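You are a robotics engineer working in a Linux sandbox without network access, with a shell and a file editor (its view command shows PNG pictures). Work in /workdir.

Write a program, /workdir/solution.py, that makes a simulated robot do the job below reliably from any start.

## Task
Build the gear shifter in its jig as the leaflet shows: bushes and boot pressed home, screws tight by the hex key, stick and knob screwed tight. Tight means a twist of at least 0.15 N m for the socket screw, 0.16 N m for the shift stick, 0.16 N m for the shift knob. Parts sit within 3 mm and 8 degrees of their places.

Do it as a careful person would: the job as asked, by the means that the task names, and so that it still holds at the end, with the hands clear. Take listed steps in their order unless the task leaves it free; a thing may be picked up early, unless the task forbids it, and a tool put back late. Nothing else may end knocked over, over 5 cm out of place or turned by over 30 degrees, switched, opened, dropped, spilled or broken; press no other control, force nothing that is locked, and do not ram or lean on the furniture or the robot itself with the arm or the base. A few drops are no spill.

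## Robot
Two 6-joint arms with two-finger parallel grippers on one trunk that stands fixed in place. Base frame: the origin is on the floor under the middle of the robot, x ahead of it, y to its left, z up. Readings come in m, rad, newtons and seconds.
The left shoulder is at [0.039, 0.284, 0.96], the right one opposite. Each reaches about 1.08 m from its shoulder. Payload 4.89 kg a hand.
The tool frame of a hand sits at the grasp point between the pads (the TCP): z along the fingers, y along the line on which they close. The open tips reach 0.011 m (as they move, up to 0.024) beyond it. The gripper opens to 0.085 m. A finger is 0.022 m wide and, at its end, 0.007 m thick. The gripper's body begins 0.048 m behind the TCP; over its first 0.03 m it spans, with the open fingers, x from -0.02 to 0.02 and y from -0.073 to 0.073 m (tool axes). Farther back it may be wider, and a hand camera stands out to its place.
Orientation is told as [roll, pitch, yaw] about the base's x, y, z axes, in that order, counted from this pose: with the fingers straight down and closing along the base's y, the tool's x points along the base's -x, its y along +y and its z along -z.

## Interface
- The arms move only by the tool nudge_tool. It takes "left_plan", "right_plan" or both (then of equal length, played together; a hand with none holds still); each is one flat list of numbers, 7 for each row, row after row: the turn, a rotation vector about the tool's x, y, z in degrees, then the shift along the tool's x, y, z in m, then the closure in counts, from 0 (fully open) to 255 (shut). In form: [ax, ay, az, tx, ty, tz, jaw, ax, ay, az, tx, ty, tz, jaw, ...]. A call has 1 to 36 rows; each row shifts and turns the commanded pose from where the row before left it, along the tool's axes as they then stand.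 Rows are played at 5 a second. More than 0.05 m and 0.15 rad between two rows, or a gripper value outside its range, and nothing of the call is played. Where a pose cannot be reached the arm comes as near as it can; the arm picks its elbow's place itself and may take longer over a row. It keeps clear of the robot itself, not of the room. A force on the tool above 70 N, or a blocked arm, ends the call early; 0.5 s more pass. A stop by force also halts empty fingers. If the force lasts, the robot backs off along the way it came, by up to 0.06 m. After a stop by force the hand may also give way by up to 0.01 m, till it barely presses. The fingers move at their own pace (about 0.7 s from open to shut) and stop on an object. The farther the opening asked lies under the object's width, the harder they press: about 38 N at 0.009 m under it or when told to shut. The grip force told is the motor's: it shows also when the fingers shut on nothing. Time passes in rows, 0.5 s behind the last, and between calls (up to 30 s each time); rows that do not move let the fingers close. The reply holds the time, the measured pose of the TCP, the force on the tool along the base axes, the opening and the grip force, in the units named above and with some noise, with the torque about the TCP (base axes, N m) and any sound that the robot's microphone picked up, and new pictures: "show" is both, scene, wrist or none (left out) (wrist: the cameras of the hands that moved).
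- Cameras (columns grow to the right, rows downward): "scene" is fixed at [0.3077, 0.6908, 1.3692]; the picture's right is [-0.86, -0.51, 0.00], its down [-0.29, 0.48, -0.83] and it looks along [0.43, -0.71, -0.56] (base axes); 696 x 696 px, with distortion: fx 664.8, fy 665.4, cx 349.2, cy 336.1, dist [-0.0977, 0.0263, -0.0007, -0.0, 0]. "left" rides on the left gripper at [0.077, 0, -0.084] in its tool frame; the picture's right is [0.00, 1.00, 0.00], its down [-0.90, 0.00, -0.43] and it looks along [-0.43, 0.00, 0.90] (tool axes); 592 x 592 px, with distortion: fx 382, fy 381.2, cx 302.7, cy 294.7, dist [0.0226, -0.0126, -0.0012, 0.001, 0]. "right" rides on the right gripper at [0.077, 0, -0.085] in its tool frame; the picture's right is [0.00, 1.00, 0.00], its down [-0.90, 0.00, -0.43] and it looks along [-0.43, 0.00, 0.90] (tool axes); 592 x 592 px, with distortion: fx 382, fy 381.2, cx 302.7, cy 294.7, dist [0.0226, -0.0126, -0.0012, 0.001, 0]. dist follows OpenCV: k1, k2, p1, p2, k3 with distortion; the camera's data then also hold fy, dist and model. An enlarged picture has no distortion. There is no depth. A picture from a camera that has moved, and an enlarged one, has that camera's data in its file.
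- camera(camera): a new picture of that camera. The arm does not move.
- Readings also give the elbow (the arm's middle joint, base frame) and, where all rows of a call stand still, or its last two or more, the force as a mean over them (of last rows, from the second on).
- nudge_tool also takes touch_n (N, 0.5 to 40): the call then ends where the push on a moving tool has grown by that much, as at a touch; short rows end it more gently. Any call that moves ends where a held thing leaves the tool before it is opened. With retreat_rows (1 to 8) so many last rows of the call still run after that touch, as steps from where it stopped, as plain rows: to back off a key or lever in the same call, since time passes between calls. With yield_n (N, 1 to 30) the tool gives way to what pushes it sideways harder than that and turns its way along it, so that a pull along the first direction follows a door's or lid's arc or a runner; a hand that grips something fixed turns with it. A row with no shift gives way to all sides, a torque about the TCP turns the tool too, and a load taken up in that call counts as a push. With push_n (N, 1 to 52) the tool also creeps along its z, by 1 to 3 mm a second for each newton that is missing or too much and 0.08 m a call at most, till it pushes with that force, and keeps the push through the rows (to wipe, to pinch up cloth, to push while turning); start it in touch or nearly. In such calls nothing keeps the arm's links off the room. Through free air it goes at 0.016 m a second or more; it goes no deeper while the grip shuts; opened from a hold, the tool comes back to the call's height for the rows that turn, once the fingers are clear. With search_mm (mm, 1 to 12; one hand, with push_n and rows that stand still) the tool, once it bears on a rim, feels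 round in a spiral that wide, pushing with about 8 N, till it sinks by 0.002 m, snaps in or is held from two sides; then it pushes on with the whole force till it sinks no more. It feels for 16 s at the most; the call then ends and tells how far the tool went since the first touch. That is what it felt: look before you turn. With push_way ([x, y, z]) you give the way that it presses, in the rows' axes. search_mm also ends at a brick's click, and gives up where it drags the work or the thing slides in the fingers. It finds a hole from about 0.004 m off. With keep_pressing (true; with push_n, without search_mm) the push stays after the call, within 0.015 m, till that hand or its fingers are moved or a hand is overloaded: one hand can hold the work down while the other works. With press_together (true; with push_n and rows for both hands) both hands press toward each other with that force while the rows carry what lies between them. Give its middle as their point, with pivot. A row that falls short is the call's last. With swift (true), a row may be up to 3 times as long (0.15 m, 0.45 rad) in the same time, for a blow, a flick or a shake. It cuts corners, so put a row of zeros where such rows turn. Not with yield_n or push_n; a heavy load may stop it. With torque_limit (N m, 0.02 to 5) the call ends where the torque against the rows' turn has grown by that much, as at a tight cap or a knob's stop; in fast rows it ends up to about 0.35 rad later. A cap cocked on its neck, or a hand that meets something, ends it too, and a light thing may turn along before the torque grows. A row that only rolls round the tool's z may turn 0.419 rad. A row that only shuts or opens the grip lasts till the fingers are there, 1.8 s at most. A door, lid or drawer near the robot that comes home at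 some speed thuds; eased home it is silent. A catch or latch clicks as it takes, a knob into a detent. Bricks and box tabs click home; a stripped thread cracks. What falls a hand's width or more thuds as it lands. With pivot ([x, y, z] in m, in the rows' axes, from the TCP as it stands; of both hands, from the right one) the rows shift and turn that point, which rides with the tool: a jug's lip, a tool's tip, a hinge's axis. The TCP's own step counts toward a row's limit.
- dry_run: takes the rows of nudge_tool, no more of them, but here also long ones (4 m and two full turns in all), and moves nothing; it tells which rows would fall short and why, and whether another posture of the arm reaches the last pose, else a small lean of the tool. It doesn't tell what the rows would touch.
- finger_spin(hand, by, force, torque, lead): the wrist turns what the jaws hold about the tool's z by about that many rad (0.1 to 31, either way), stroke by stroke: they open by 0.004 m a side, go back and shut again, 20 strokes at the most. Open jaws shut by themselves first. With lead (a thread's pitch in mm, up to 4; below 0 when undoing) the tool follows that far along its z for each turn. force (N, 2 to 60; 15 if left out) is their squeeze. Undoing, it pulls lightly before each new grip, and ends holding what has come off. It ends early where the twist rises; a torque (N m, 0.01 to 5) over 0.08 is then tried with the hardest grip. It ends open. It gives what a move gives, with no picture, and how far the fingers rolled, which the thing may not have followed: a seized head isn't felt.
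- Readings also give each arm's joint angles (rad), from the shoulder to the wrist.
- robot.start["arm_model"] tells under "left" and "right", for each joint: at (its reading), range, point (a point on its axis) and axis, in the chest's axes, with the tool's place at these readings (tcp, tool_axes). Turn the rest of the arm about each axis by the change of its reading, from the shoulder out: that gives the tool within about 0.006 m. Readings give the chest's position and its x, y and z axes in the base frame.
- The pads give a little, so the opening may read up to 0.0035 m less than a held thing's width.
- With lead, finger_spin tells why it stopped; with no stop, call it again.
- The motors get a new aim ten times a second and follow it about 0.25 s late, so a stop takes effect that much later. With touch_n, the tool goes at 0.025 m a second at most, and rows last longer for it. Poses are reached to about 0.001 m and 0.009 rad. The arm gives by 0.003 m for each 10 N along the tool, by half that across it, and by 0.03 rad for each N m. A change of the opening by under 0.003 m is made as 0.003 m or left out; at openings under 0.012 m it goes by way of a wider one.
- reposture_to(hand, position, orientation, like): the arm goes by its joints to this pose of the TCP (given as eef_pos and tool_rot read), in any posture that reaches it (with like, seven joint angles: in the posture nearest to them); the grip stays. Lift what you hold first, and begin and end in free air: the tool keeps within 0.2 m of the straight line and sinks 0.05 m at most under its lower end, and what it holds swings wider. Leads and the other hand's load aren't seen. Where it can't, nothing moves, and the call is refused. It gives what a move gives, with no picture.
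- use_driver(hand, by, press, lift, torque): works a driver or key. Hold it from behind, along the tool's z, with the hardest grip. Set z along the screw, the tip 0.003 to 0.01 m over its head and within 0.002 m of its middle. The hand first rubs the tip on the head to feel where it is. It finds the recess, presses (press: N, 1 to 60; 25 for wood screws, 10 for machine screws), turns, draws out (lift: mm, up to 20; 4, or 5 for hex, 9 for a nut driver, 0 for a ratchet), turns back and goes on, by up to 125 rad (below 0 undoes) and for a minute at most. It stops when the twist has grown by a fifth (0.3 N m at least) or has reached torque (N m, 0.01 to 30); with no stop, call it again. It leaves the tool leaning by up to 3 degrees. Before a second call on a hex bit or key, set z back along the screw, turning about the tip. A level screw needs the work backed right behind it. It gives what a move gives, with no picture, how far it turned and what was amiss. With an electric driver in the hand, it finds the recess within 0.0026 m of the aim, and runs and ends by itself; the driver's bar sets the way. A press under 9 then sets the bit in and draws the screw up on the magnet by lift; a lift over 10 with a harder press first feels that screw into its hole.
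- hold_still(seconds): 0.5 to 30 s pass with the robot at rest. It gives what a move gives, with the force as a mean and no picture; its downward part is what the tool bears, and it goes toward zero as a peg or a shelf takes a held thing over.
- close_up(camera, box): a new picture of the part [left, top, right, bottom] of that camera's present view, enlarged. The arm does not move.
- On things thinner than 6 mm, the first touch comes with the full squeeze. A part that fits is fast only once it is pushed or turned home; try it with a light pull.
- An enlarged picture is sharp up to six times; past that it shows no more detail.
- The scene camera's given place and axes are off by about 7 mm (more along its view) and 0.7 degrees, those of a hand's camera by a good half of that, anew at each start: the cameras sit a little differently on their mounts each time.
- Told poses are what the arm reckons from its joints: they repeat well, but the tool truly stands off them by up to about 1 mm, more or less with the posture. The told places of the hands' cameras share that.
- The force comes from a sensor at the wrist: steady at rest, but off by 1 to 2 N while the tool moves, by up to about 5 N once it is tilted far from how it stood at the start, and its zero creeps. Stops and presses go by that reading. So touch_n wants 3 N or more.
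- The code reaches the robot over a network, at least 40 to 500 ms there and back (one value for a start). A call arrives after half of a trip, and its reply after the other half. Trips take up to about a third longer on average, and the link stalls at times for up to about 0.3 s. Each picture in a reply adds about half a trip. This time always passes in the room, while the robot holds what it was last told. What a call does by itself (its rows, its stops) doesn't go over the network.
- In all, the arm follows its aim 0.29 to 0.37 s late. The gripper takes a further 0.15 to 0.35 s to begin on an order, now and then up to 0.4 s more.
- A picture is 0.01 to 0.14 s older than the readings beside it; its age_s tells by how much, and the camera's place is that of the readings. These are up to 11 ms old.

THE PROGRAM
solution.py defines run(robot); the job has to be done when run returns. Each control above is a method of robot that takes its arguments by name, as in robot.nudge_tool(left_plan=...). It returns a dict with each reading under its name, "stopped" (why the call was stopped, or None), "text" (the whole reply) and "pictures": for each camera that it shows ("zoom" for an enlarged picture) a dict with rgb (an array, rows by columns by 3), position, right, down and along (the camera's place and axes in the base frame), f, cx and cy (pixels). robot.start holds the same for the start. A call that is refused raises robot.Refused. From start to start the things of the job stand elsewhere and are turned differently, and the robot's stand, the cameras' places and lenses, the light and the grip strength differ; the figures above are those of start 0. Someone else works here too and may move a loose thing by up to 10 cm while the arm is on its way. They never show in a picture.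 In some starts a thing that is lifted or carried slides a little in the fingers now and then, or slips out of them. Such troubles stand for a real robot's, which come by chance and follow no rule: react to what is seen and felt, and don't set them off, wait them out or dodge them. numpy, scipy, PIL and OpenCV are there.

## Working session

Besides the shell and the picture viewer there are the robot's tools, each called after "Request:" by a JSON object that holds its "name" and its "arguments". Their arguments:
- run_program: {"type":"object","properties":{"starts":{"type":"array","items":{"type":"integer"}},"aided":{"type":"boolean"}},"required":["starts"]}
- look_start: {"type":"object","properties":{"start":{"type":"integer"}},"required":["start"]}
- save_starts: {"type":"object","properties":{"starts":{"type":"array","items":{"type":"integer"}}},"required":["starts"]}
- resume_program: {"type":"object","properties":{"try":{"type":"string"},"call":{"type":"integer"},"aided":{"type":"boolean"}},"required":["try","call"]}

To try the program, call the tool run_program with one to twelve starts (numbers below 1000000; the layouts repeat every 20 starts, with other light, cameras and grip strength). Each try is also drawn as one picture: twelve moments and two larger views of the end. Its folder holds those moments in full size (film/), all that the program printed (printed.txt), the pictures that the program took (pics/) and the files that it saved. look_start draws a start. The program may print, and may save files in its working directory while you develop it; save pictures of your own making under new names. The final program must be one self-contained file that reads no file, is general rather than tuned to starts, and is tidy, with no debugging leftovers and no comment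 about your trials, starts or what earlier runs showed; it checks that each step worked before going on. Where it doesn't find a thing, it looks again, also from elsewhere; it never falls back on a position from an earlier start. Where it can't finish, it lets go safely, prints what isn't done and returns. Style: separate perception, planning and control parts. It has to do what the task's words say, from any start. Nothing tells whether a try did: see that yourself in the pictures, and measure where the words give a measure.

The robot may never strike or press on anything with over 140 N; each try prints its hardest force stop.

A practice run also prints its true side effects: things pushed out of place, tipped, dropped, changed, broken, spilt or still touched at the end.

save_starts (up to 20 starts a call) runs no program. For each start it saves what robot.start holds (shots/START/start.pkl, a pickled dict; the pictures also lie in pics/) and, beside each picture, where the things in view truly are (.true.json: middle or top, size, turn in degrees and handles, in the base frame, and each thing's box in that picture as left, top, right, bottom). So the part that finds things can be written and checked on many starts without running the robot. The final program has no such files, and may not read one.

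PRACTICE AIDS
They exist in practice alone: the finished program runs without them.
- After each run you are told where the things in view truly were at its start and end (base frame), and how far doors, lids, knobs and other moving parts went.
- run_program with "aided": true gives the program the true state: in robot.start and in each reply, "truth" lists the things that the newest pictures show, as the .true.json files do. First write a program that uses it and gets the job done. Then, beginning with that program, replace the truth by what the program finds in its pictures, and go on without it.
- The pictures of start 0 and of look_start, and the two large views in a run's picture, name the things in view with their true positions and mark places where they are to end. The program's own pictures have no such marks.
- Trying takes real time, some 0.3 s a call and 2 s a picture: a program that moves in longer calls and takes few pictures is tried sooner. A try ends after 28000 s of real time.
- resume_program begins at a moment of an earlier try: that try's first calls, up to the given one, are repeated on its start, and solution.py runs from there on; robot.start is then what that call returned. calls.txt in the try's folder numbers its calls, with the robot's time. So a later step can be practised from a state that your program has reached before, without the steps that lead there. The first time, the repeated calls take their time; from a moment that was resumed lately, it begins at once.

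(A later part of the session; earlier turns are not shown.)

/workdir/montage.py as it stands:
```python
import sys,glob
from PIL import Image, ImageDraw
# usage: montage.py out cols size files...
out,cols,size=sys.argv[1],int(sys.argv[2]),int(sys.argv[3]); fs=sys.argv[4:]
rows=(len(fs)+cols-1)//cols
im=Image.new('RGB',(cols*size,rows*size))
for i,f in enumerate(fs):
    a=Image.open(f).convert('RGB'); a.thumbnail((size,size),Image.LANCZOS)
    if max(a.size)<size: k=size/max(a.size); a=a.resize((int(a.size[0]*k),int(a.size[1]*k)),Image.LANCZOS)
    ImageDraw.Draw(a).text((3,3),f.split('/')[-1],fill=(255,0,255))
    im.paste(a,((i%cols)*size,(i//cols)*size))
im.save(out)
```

View /workdir/view/a.png

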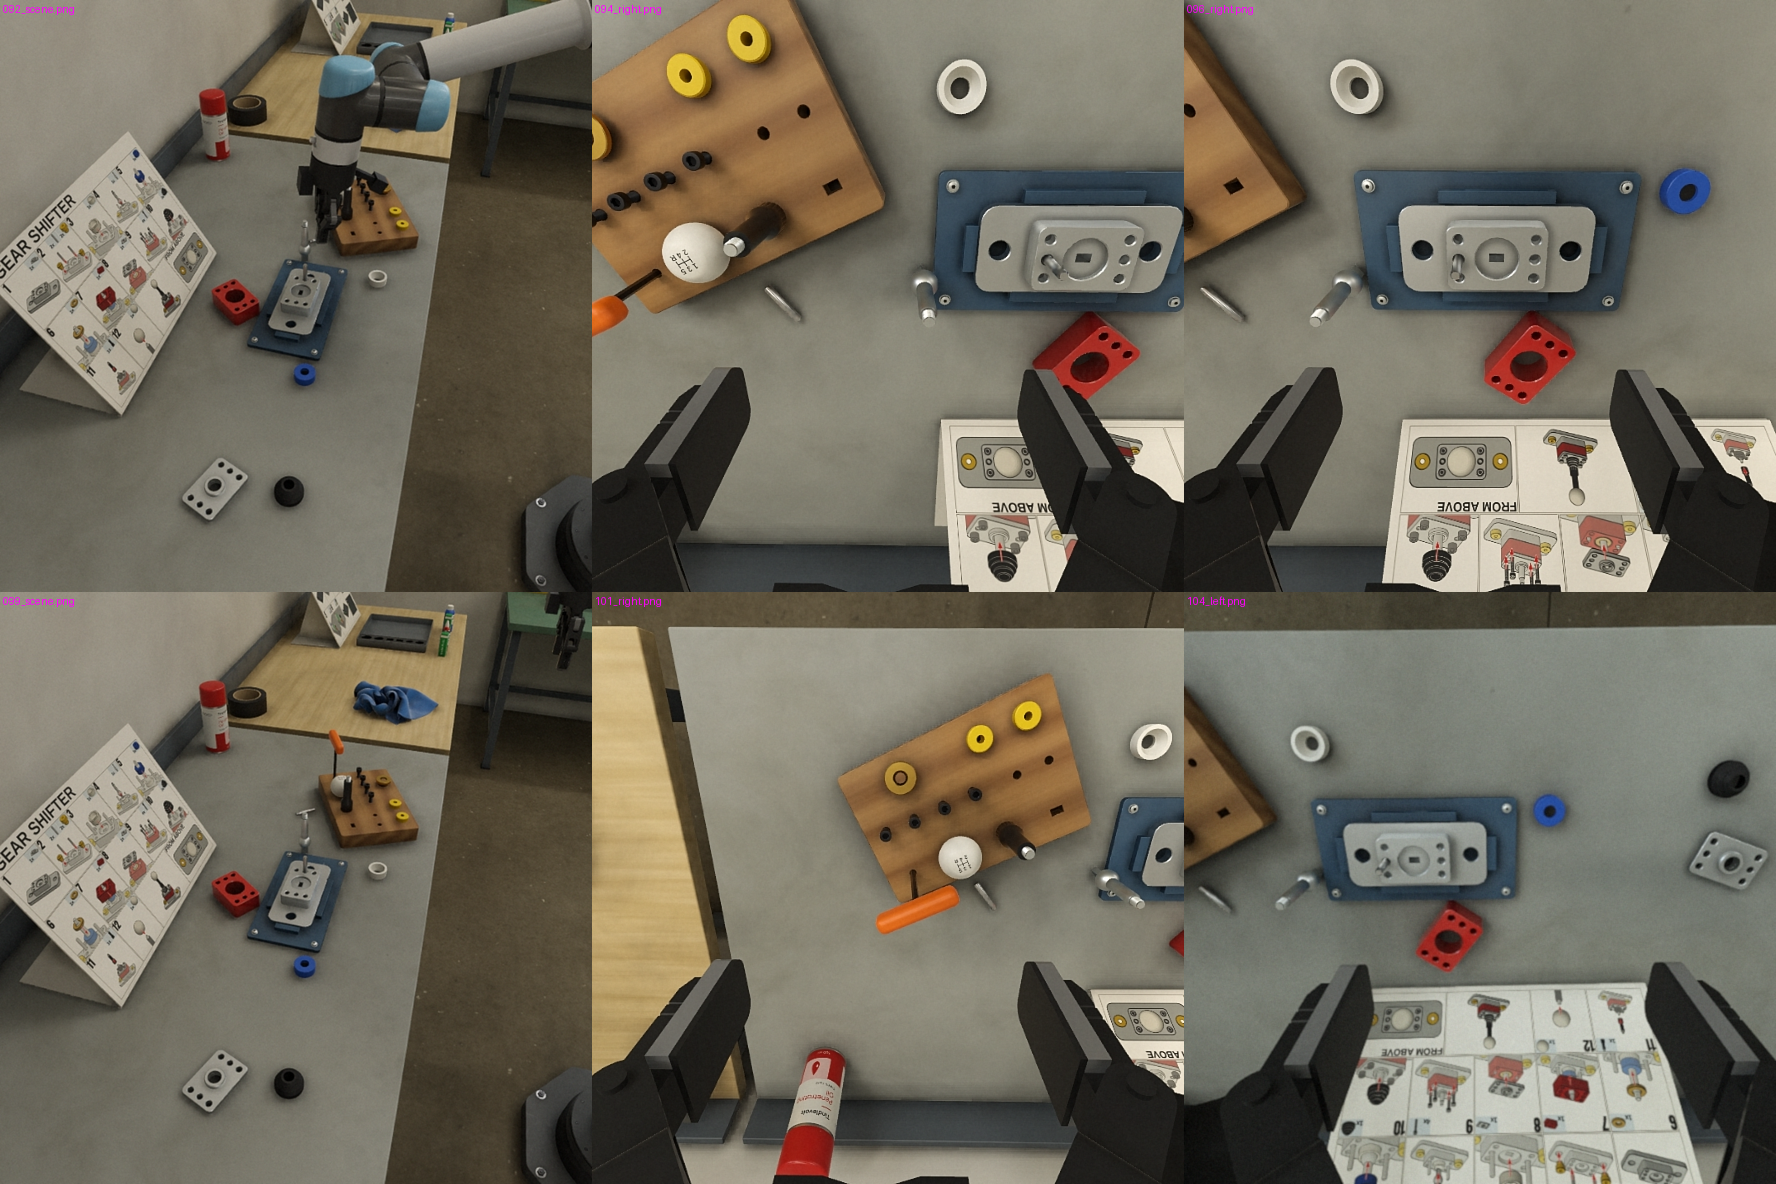

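```bash
cd /workdir && python3 montage.py view/a.png 3 560 runs/003_start2/pics/03[6-9]_zoom.png $(ls runs/005_start2/pics/*zoom.png | sed -n '2p;5p')
```

```text
(no output)
```

View /workdir/view/a.png

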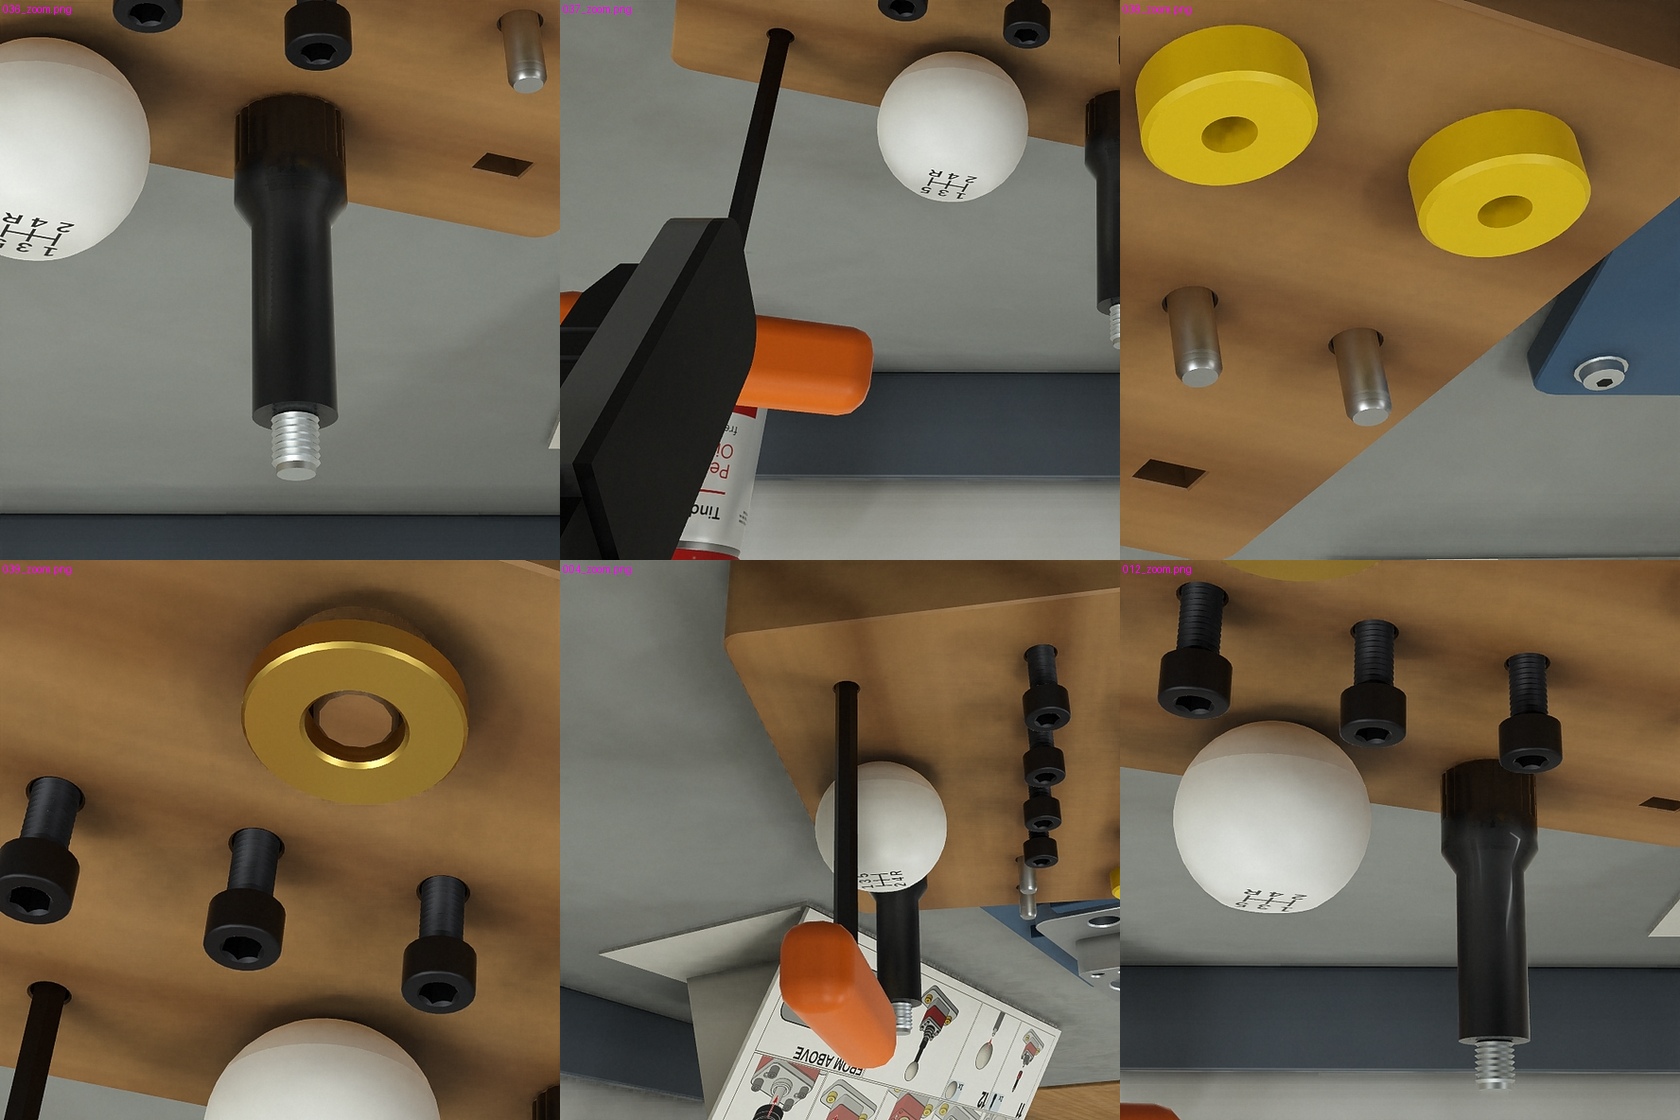

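```bash
cd /workdir && cat src/10_geometry.py src/20_shapes.py
```

```text
"""Builds the gear shifter in its jig, step by step as the leaflet shows.

The file has five parts: geometry, the shapes of the things, perception, planning, control,
and at the end the job that ties them together. Lengths are in m, except in the tables of
shapes, which are in mm. A pose is a 4 x 4 matrix; a thing's origin is the middle of its foot.
"""
import functools
from typing import NamedTuple

import cv2
import numpy as np
from scipy.optimize import least_squares
from scipy.spatial import ConvexHull
from scipy.spatial.transform import Rotation

cv2.setNumThreads(1)

# ======================================================================================
# Geometry
# ======================================================================================

MM = 0.001
DEG = np.pi / 180
UP = np.array([0.0, 0.0, 1.0])
FINGERS_DOWN = np.diag([-1.0, 1.0, -1.0])


class Trouble(Exception):
    """A step that could not be done."""


def make_pose(place=(0, 0, 0), axes=None):
    pose = np.eye(4)
    pose[:3, 3] = place
    if axes is not None:
        pose[:3, :3] = axes
    return pose


def turn(vector):
    return Rotation.from_rotvec(vector).as_matrix()


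def turn_vector(axes):
    return Rotation.from_matrix(axes).as_rotvec()


def upright(place, yaw=0.0):
    c, s = np.cos(yaw), np.sin(yaw)
    return make_pose(place, [[c, -s, 0], [s, c, 0], [0, 0, 1]])


def inverse(pose):
    return make_pose(-pose[:3, :3].T @ pose[:3, 3], pose[:3, :3].T)


def apply(pose, points):
    return np.asarray(points) @ pose[:3, :3].T + pose[:3, 3]


def shifted(pose, shift):
    return make_pose(pose[:3, 3] + shift, pose[:3, :3])


def turned_about(pose, point, vector):
    axes = turn(vector)
    return make_pose(point + axes @ (pose[:3, 3] - point), axes @ pose[:3, :3])


def unit(vector):
    return vector / np.maximum(np.linalg.norm(vector, axis=-1, keepdims=True), 1e-12)


def wrap(angle, period=2 * np.pi):
    return (angle + period / 2) % period - period / 2


def yaw_of(pose):
    return np.arctan2(pose[1, 0], pose[0, 0])


def tilt_of(pose):
    return np.arccos(np.clip(pose[2, 2], -1, 1))


def tool_pose(place, angles):
    """The pose for a TCP place and the robot's roll, pitch and yaw."""
    return make_pose(place, Rotation.from_euler("xyz", angles).as_matrix() @ FINGERS_DOWN)


def tool_angles(pose):
    return Rotation.from_matrix(pose[:3, :3] @ FINGERS_DOWN).as_euler("xyz")


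# ======================================================================================
# The shapes of the things
# ======================================================================================


class Solid:
    """A convex piece of a thing: it hides what lies behind it and stands in the hand's way."""

    def __init__(self, corners):
        self.corners = np.asarray(corners, float) * MM
        self.planes = np.unique(ConvexHull(self.corners).equations.round(7), axis=0)
        self.middle = (self.corners.min(0) + self.corners.max(0)) / 2
        self.radius = np.linalg.norm(self.corners - self.middle, axis=1).max()

    def hides(self, points, eye, growth):
        sight = eye - points
        along = np.clip(((self.middle - points) * sight).sum(1) / (sight * sight).sum(1), 0, 1)
        near = np.linalg.norm(points + along[:, None] * sight - self.middle, axis=1) < self.radius + growth
        if near.any():
            gap = growth - points[near] @ self.planes[:, :3].T - self.planes[:, 3]
            rate = sight[near] @ self.planes[:, :3].T
            crossing = gap / np.where(np.abs(rate) < 1e-12, 1e-12, rate)
            enters = np.where(rate <= -1e-12, crossing, 0).max(1)
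            leaves = np.where(rate > -1e-12, crossing, 1).min(1)
            near[near] = enters < leaves
        return near


def ring_points(radius, z, count, x=0.0, y=0.0):
    angle = (np.arange(count) + 0.5) * 2 * np.pi / count
    return np.stack([x + radius * np.cos(angle), y + radius * np.sin(angle), np.full(count, float(z))], 1)


def box_corners(xs, ys, zs):
    return np.array([(x, y, z) for x in xs for y in ys for z in zs], float)


class Shape:
    """The edges that a camera sees of a thing, and the solids that it fills. Built in mm."""

    SPACING = 1.6

    def __init__(self, paint, period=0):
        """period: the turn in degrees after which it looks the same again; 0 for a round thing."""
        self.paint, self.period = paint, period * DEG
        self.solids, self.cones, self.pebbles = [], [], []
        self.edges = np.zeros((0, 7))

    def add_edges(self, points, tangents, sunk):
        """Each row: a point, its edge's direction, and how deep it lies in a hole."""
        rows = np.column_stack([points * MM, tangents, np.full(len(points), sunk * MM)])
        self.edges = np.vstack([self.edges, rows])
        return self

    def circle(self, radius, z, x=0.0, y=0.0, sunk=0.0):
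        count = int(np.clip(2 * np.pi * radius / self.SPACING, 14, 44))
        return self.add_edges(ring_points(radius, z, count, x, y), np.cross(UP, ring_points(1, 0, count)), sunk)

    def line(self, start, end, sunk=0.0):
        start, way = np.array(start, float), np.subtract(end, start)
        count = int(np.clip(np.linalg.norm(way) / self.SPACING, 6, 20))
        share = (np.arange(count)[:, None] + 0.5) / count
        return self.add_edges(start + share * way, np.tile(unit(way), (count, 1)), sunk)

    def rectangle(self, half_x, half_y, z, corner, x=0.0, y=0.0, sunk=0.0):
        for side in (-1, 1):
            self.line((x - half_x + corner, y + side * half_y, z), (x + half_x - corner, y + side * half_y, z), sunk)
            self.line((x + side * half_x, y - half_y + corner, z), (x + side * half_x, y + half_y - corner, z), sunk)
        return self

    def hole(self, radius, z, x=0.0, y=0.0, chamfer=1.0):
        self.circle(radius + chamfer, z, x, y)
        return self.circle(radius, z - chamfer, x, y, sunk=chamfer) if chamfer else self

    def slab(self, half_x, half_y, low, high, corner, x=0.0, y=0.0, chamfer=0.0, foot=True):
        arcs = ring_points(corner, 0, 12)
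        plan = arcs + np.sign(arcs) * [half_x - corner, half_y - corner, 0] + [x, y, 0]
        self.solids.append(Solid(np.vstack([plan + low * UP, plan + high * UP])))
        self.rectangle(half_x, half_y, high - chamfer, corner, x, y)
        if chamfer:
            self.rectangle(half_x - chamfer, half_y - chamfer, high, corner, x, y)
        return self.rectangle(half_x, half_y, low, corner, x, y) if foot else self

    def lathe(self, *profile, foot=True):
        """A round body from its outline of (radius, height), going up."""
        for radius, z in profile[0 if foot else 1:]:
            self.circle(radius, z)
        for (r0, z0), (r1, z1) in zip(profile, profile[1:]):
            if z1 - z0 > 2:
                self.cones.append(np.array([r0, z0, r1, z1]) * MM)
            if z1 > z0:
                self.solids.append(Solid(np.vstack([ring_points(r0, z0, 16), ring_points(r1, z1, 16)])))
        return self

    def pebble(self, radius, z, core=(0, 0, 0)):
        """A ball, or with a core a box with rounded edges."""
        self.pebbles.append((radius * MM, z * MM * UP, np.array(core) * MM))
        skin = np.vstack([ring_points(np.cos(a), np.sin(a), 12) for a in np.linspace(-1.3, 1.3, 6)])
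        self.solids.append(Solid(skin * radius + np.sign(skin) * core + z * UP))
        return self

    def six_holes(self, z, screw_radius):
        for x, y in PIN_PLACES:
            self.hole(4.2, z, x, y)
        for x, y in SCREW_PLACES:
            self.hole(screw_radius, z, x, y)
        return self

    def corners(self):
        return np.vstack([solid.corners for solid in self.solids])

    def middle(self):
        return (self.corners.min(0) + self.corners.max(0)) / 2

    def height(self):
        return self.corners[:, 2].max()

    def spread(self):
        return np.linalg.norm((self.corners - self.middle)[:, :2], axis=1).max()

    def resting(self, axes):
        """The pose with these axes in which it touches a plane, with its middle over the origin."""
        foot = -axes @ self.middle
        foot[2] = -(self.corners @ axes.T)[:, 2].min()
        return make_pose(foot, axes)

    def toppled_poses(self):
        """The ways in which it can lie on a plane, other than upright."""
        poses = []
        for way in np.eye(3)[:2 if self.period else 1]:
            tries = [self.resting(turn(way * angle * DEG)) for angle in range(0, 184, 2)]
            level = np.array([apply(pose, self.middle)[2] for pose in tries])
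            poses += [tries[i] for i in range(20, 91) if level[i] <= level[max(i - 8, 0):i + 9].min()]
        return poses

    def outline(self, eye):
        """The fixed edges and the silhouettes as they are from the eye, in the thing's axes."""
        rows = [self.edges]
        for r0, z0, r1, z1 in self.cones:
            cosine = (r0 + (eye[2] - z0) * (r1 - r0) / (z1 - z0)) / max(np.hypot(eye[0], eye[1]), 1e-9)
            share = np.linspace(0.1, 0.9, int(np.clip((z1 - z0) / (self.SPACING * MM), 3, 20)))[:, None]
            for side in (-1, 1) if abs(cosine) < 1 else ():
                angle = np.arctan2(eye[1], eye[0]) + side * np.arccos(cosine)
                out = np.array([np.cos(angle), np.sin(angle), 0])
                way = out * (r1 - r0) + UP * (z1 - z0)
                rows.append(np.hstack([out * r0 + UP * z0 + share * way, 0 * share + unit(way), 0 * share]))
        for radius, middle, core in self.pebbles:
            sight = unit(eye - middle)
            across = unit(np.cross(sight, [1, 0.01, 0.02]))
            out = ring_points(1, 0, 40)[:, :2] @ [across, np.cross(sight, across)]
            centres = middle + np.sign(out) * core
            sights = eye - centres
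            sine = radius / np.linalg.norm(sights, axis=1, keepdims=True)
            sights = unit(sights)
            out = unit(out - sights * (out * sights).sum(1, keepdims=True))
            rim = centres + radius * (out * np.sqrt(1 - sine ** 2) + sights * sine)
            rows.append(np.hstack([rim, np.cross(out, sights), 0 * sine]))
            share = np.linspace(0.05, 0.95, 20)[:, None]
            for start, way in zip(rim, np.roll(rim, -1, axis=0) - rim):
                if np.linalg.norm(way) > 20 * MM:
                    rows.append(np.hstack([start + share * way, 0 * share + unit(way), 0 * share]))
        return np.vstack(rows)


PIN_PLACES = ((-32, 0), (32, 0))
SCREW_PLACES = ((-32, -17), (32, 17), (-32, 17), (32, -17))
BUSH_PLACES = ((-66, 0), (66, 0))
BENCH_HEIGHT = 0.74
JIG_HEIGHT = 41.5 * MM    # from the bench to the top of the base, which is the jig's origin
HOLDER_HEIGHT = 34 * MM   # the same for the wooden holder


def jig_shape():
    shape = Shape("steel blue", 180).slab(122, 66, -42, -34, 8, foot=False)
    shape.solids += [Solid(box_corners((-55, 55), (-50, 50), (-34, -26))),
                     Solid(box_corners((-96, 96), (-22, 22), (-34, -26)))]
    shape.slab(85, 40, -34, -22, 14, chamfer=1, foot=False).slab(42, 28, -22, 0, 7, chamfer=0.8, foot=False)
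    shape.six_holes(0, 4.1).hole(18.2, 0).rectangle(6.35, 3.85, -5, 0.5, sunk=5)
    for x, y in BUSH_PLACES:
        shape.hole(9.1, -22, x, y)
    for x, y, z in box_corners((-110, 110), (-54, 54), (-28.5,)):
        shape.circle(2, z, x, y)
    return shape


def lever_shape():
    shape = Shape("metal", 180).slab(6, 3.5, 0, 19, 0.3).pebble(13, 30)
    for x, y, _ in box_corners((-6, 6), (-3.5, 3.5), (0,)):
        shape.line((x, y, 1), (x, y, 18))
    return shape.lathe((7, 41), (7, 88.2), (6.3, 89), (4.8, 89), (4.8, 99.2), (3, 101), foot=False)


def leaflet_shape():
    """A sheet that slants back from its foot, which is its y axis."""
    shape = Shape("white", 360)
    shape.solids.append(Solid([(x, y, z) for y in (-212, 212) for x, z in ((-4, 0), (146, 262), (170, 0))]))
    return shape


SHAPES = {
    "jig": jig_shape(),
    "holder": Shape("wood", 360).slab(120, 82, -34, 0, 8, x=-42.5, y=6).rectangle(6.5, 4, 0, 0.5, x=-130.5, y=60),
    "pin": Shape("metal").lathe((3, 0), (4, 1.3), (4, 44.7), (3, 46)),
    "bush": Shape("yellow").lathe((8, 0), (9, 1.5), (9, 11), (13, 11), (13, 20.2), (12.2, 21)).hole(4, 21, chamfer=0),
    "cup": Shape("white").lathe((18, 0), (18, 15)).hole(13.85, 15, chamfer=0),
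    "lever": lever_shape(),
    "cap": Shape("blue").lathe((18, 0), (18, 14.2), (17.2, 15)).hole(7.5, 15, chamfer=0),
    "ring": Shape("brass").lathe((17, 0), (17, 5.3), (16.3, 6)).hole(7.5, 6, chamfer=0.7),
    "collar": Shape("red", 180).slab(42, 28, 0, 31, 7, chamfer=0.8).six_holes(31, 4.4).hole(18.5, 31),
    "plate": Shape("metal", 180).slab(42, 28, 0, 8, 7, chamfer=0.8).six_holes(8, 4.4)
                                .lathe((15, 8), (15, 12.8), (13.8, 14)).hole(10, 14, chamfer=0),
    "screw": Shape("black").lathe((3, 0), (3.9, 1), (3.9, 45), (6.5, 45), (6.5, 52.4), (5.9, 53)),
    "boot": Shape("black").lathe((21, 0), (21, 9), (17, 12.5), (18.5, 15), (12.5, 17.5), (14.5, 21), (10.5, 25))
                          .hole(7.6, 25, chamfer=0),
    "stick": Shape("black").lathe((13, 0), (13, 20), (9, 28), (9, 72), (4.8, 72), (4.8, 83), (4, 84)),
    "knob": Shape("white").pebble(24, 22),
    "key": Shape("orange", 180).lathe((3.2, 0), (3.2, 121)).pebble(7, 132, core=(35, 2, 4)),
    "leaflet": leaflet_shape(),
}

# What stands in the holder, and where its foot is in the holder's axes.
HOLDER_STOCK = (
    ("pin", (-137.5, 4, -30)), ("pin", (-102.5, 4, -30)), ("bush", (-127.5, -48, -11)), ("bush", (-77.5, -48, -11)),
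    ("screw", (-52.5, 0, -30)), ("screw", (-17.5, 0, -30)), ("screw", (17.5, 0, -30)), ("screw", (52.5, 0, -30)),
    ("ring", (12.5, -48, 8)), ("stick", (-72.5, 60, 0)), ("knob", (-12.5, 58, 0)), ("key", (45.5, 60, -30)),
)
LOOSE_KINDS = ("collar", "cap", "cup", "boot", "plate", "lever")


class Thing:
    """A thing at a pose. What stands in it or on it (its riders) moves with it."""

    def __init__(self, kind, pose):
        self.kind, self.shape = kind, SHAPES[kind]
        self.local, self.carrier, self.riders = pose, None, []

    @property
    def pose(self):
        return self.local if self.carrier is None else self.carrier.pose @ self.local

    @pose.setter
    def pose(self, pose):
        self.local = pose if self.carrier is None else inverse(self.carrier.pose) @ pose

    @property
    def middle(self):
        return apply(self.pose, self.shape.middle)

    def ride_on(self, carrier):
        pose = self.pose
        if self.carrier is not None:
            self.carrier.riders.remove(self)
        self.carrier = carrier
        if carrier is not None:
            carrier.riders.append(self)
        self.pose = pose

    def family(self):
        return [self] + self.riders


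def stocked_holder(pose):
    holder = Thing("holder", pose)
    for kind, place in HOLDER_STOCK:
        Thing(kind, pose @ upright(np.array(place) * MM)).ride_on(holder)
    return holder


# The gripper, in its tool frame.
CAMERA_MOUNT = make_pose((0.077, 0, -0.0843), turn([0, -25.45 * DEG, 0]) @ turn([0, 0, 90 * DEG]))
FULL_OPENING = 85.1 * MM
PAD_HALF_WIDTH = 11 * MM


def fingertip(opening):
    """How far the fingertips reach beyond the TCP; they swing forward as they close."""
    return np.sqrt(57.5 ** 2 - (opening / MM / 2 - 5.6) ** 2) * MM - 33 * MM


@functools.lru_cache(maxsize=64)
def gripper_blocks(opening_mm):
    """The gripper as blocks of eight corners each, in mm; the first four are the fingers."""
    inner, tip = opening_mm / 2, fingertip(opening_mm * MM) / MM

    def prism(half_x, *plan):
        return np.array([(x, y, z) for x in (-half_x, half_x) for y, z in plan], float)

    elbow = -72 - opening_mm / 4
    fingers = [prism(11, (inner, tip - 38), (inner, tip), (inner + 7.5, tip - 38), (inner + 7.5, tip)),
               prism(11, (inner + 7, tip - 40), (inner + 7, tip - 7), (inner + 14.5, tip - 40), (inner + 14.5, tip - 7))]
    links = [prism(14, (inner + 2, tip - 56), (inner + 2, tip - 38), (inner + 33, tip - 62), (inner + 33, tip - 47)),
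             prism(13, (52, elbow - 6), (inner + 18, tip - 52), (72, elbow - 4), (inner + 33, tip - 50)),
             prism(20, (7, -86), (inner + 2, tip - 44), (20, -90), (inner + 18, tip - 50))]
    body = [prism(17, (-42, -90), (-20, -49), (42, -90), (20, -49)),
            box_corners((-36, 36), (-36, 36), (-200, -96)), box_corners((-58, 58), (-58, 58), (-290, -195)),
            box_corners((-56, -30), (-18, 18), (-128, -82)), box_corners((62, 100), (-16, 16), (-122, -82))]
    return [block * (1, side, 1) for block in fingers + links for side in (-1, 1)] + body


@functools.lru_cache(maxsize=64)
def gripper_solids(opening_mm):
    """The parts of the gripper that its own camera may have in view."""
    return [Solid(block) for block in gripper_blocks(opening_mm)[:11]]


@functools.lru_cache(maxsize=64)
def gripper_skin(opening_mm):
    """Points all over the gripper, the closer together the nearer they are to the tips."""
    points = []
    for number, block in enumerate(gripper_blocks(opening_mm)):
        spacing = 5 if number < 4 else 10 if block[:, 2].max() > -90 else 30
        grid = block.reshape(2, 2, 2, 3)
        skin = np.ones((1, 1, 1), bool)
        for axis in range(3):
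            count = int(np.linalg.norm(np.diff(grid, axis=axis), axis=-1).max() / spacing) + 2
            share = np.linspace(0, 1, count).reshape([-1 if a == axis else 1 for a in range(4)])
            grid = np.take(grid, [0], axis) * (1 - share) + np.take(grid, [1], axis) * share
            skin = skin & (share[..., 0] > 0) & (share[..., 0] < 1)
        points.append(grid[~skin])
    return np.vstack(points) * MM
```

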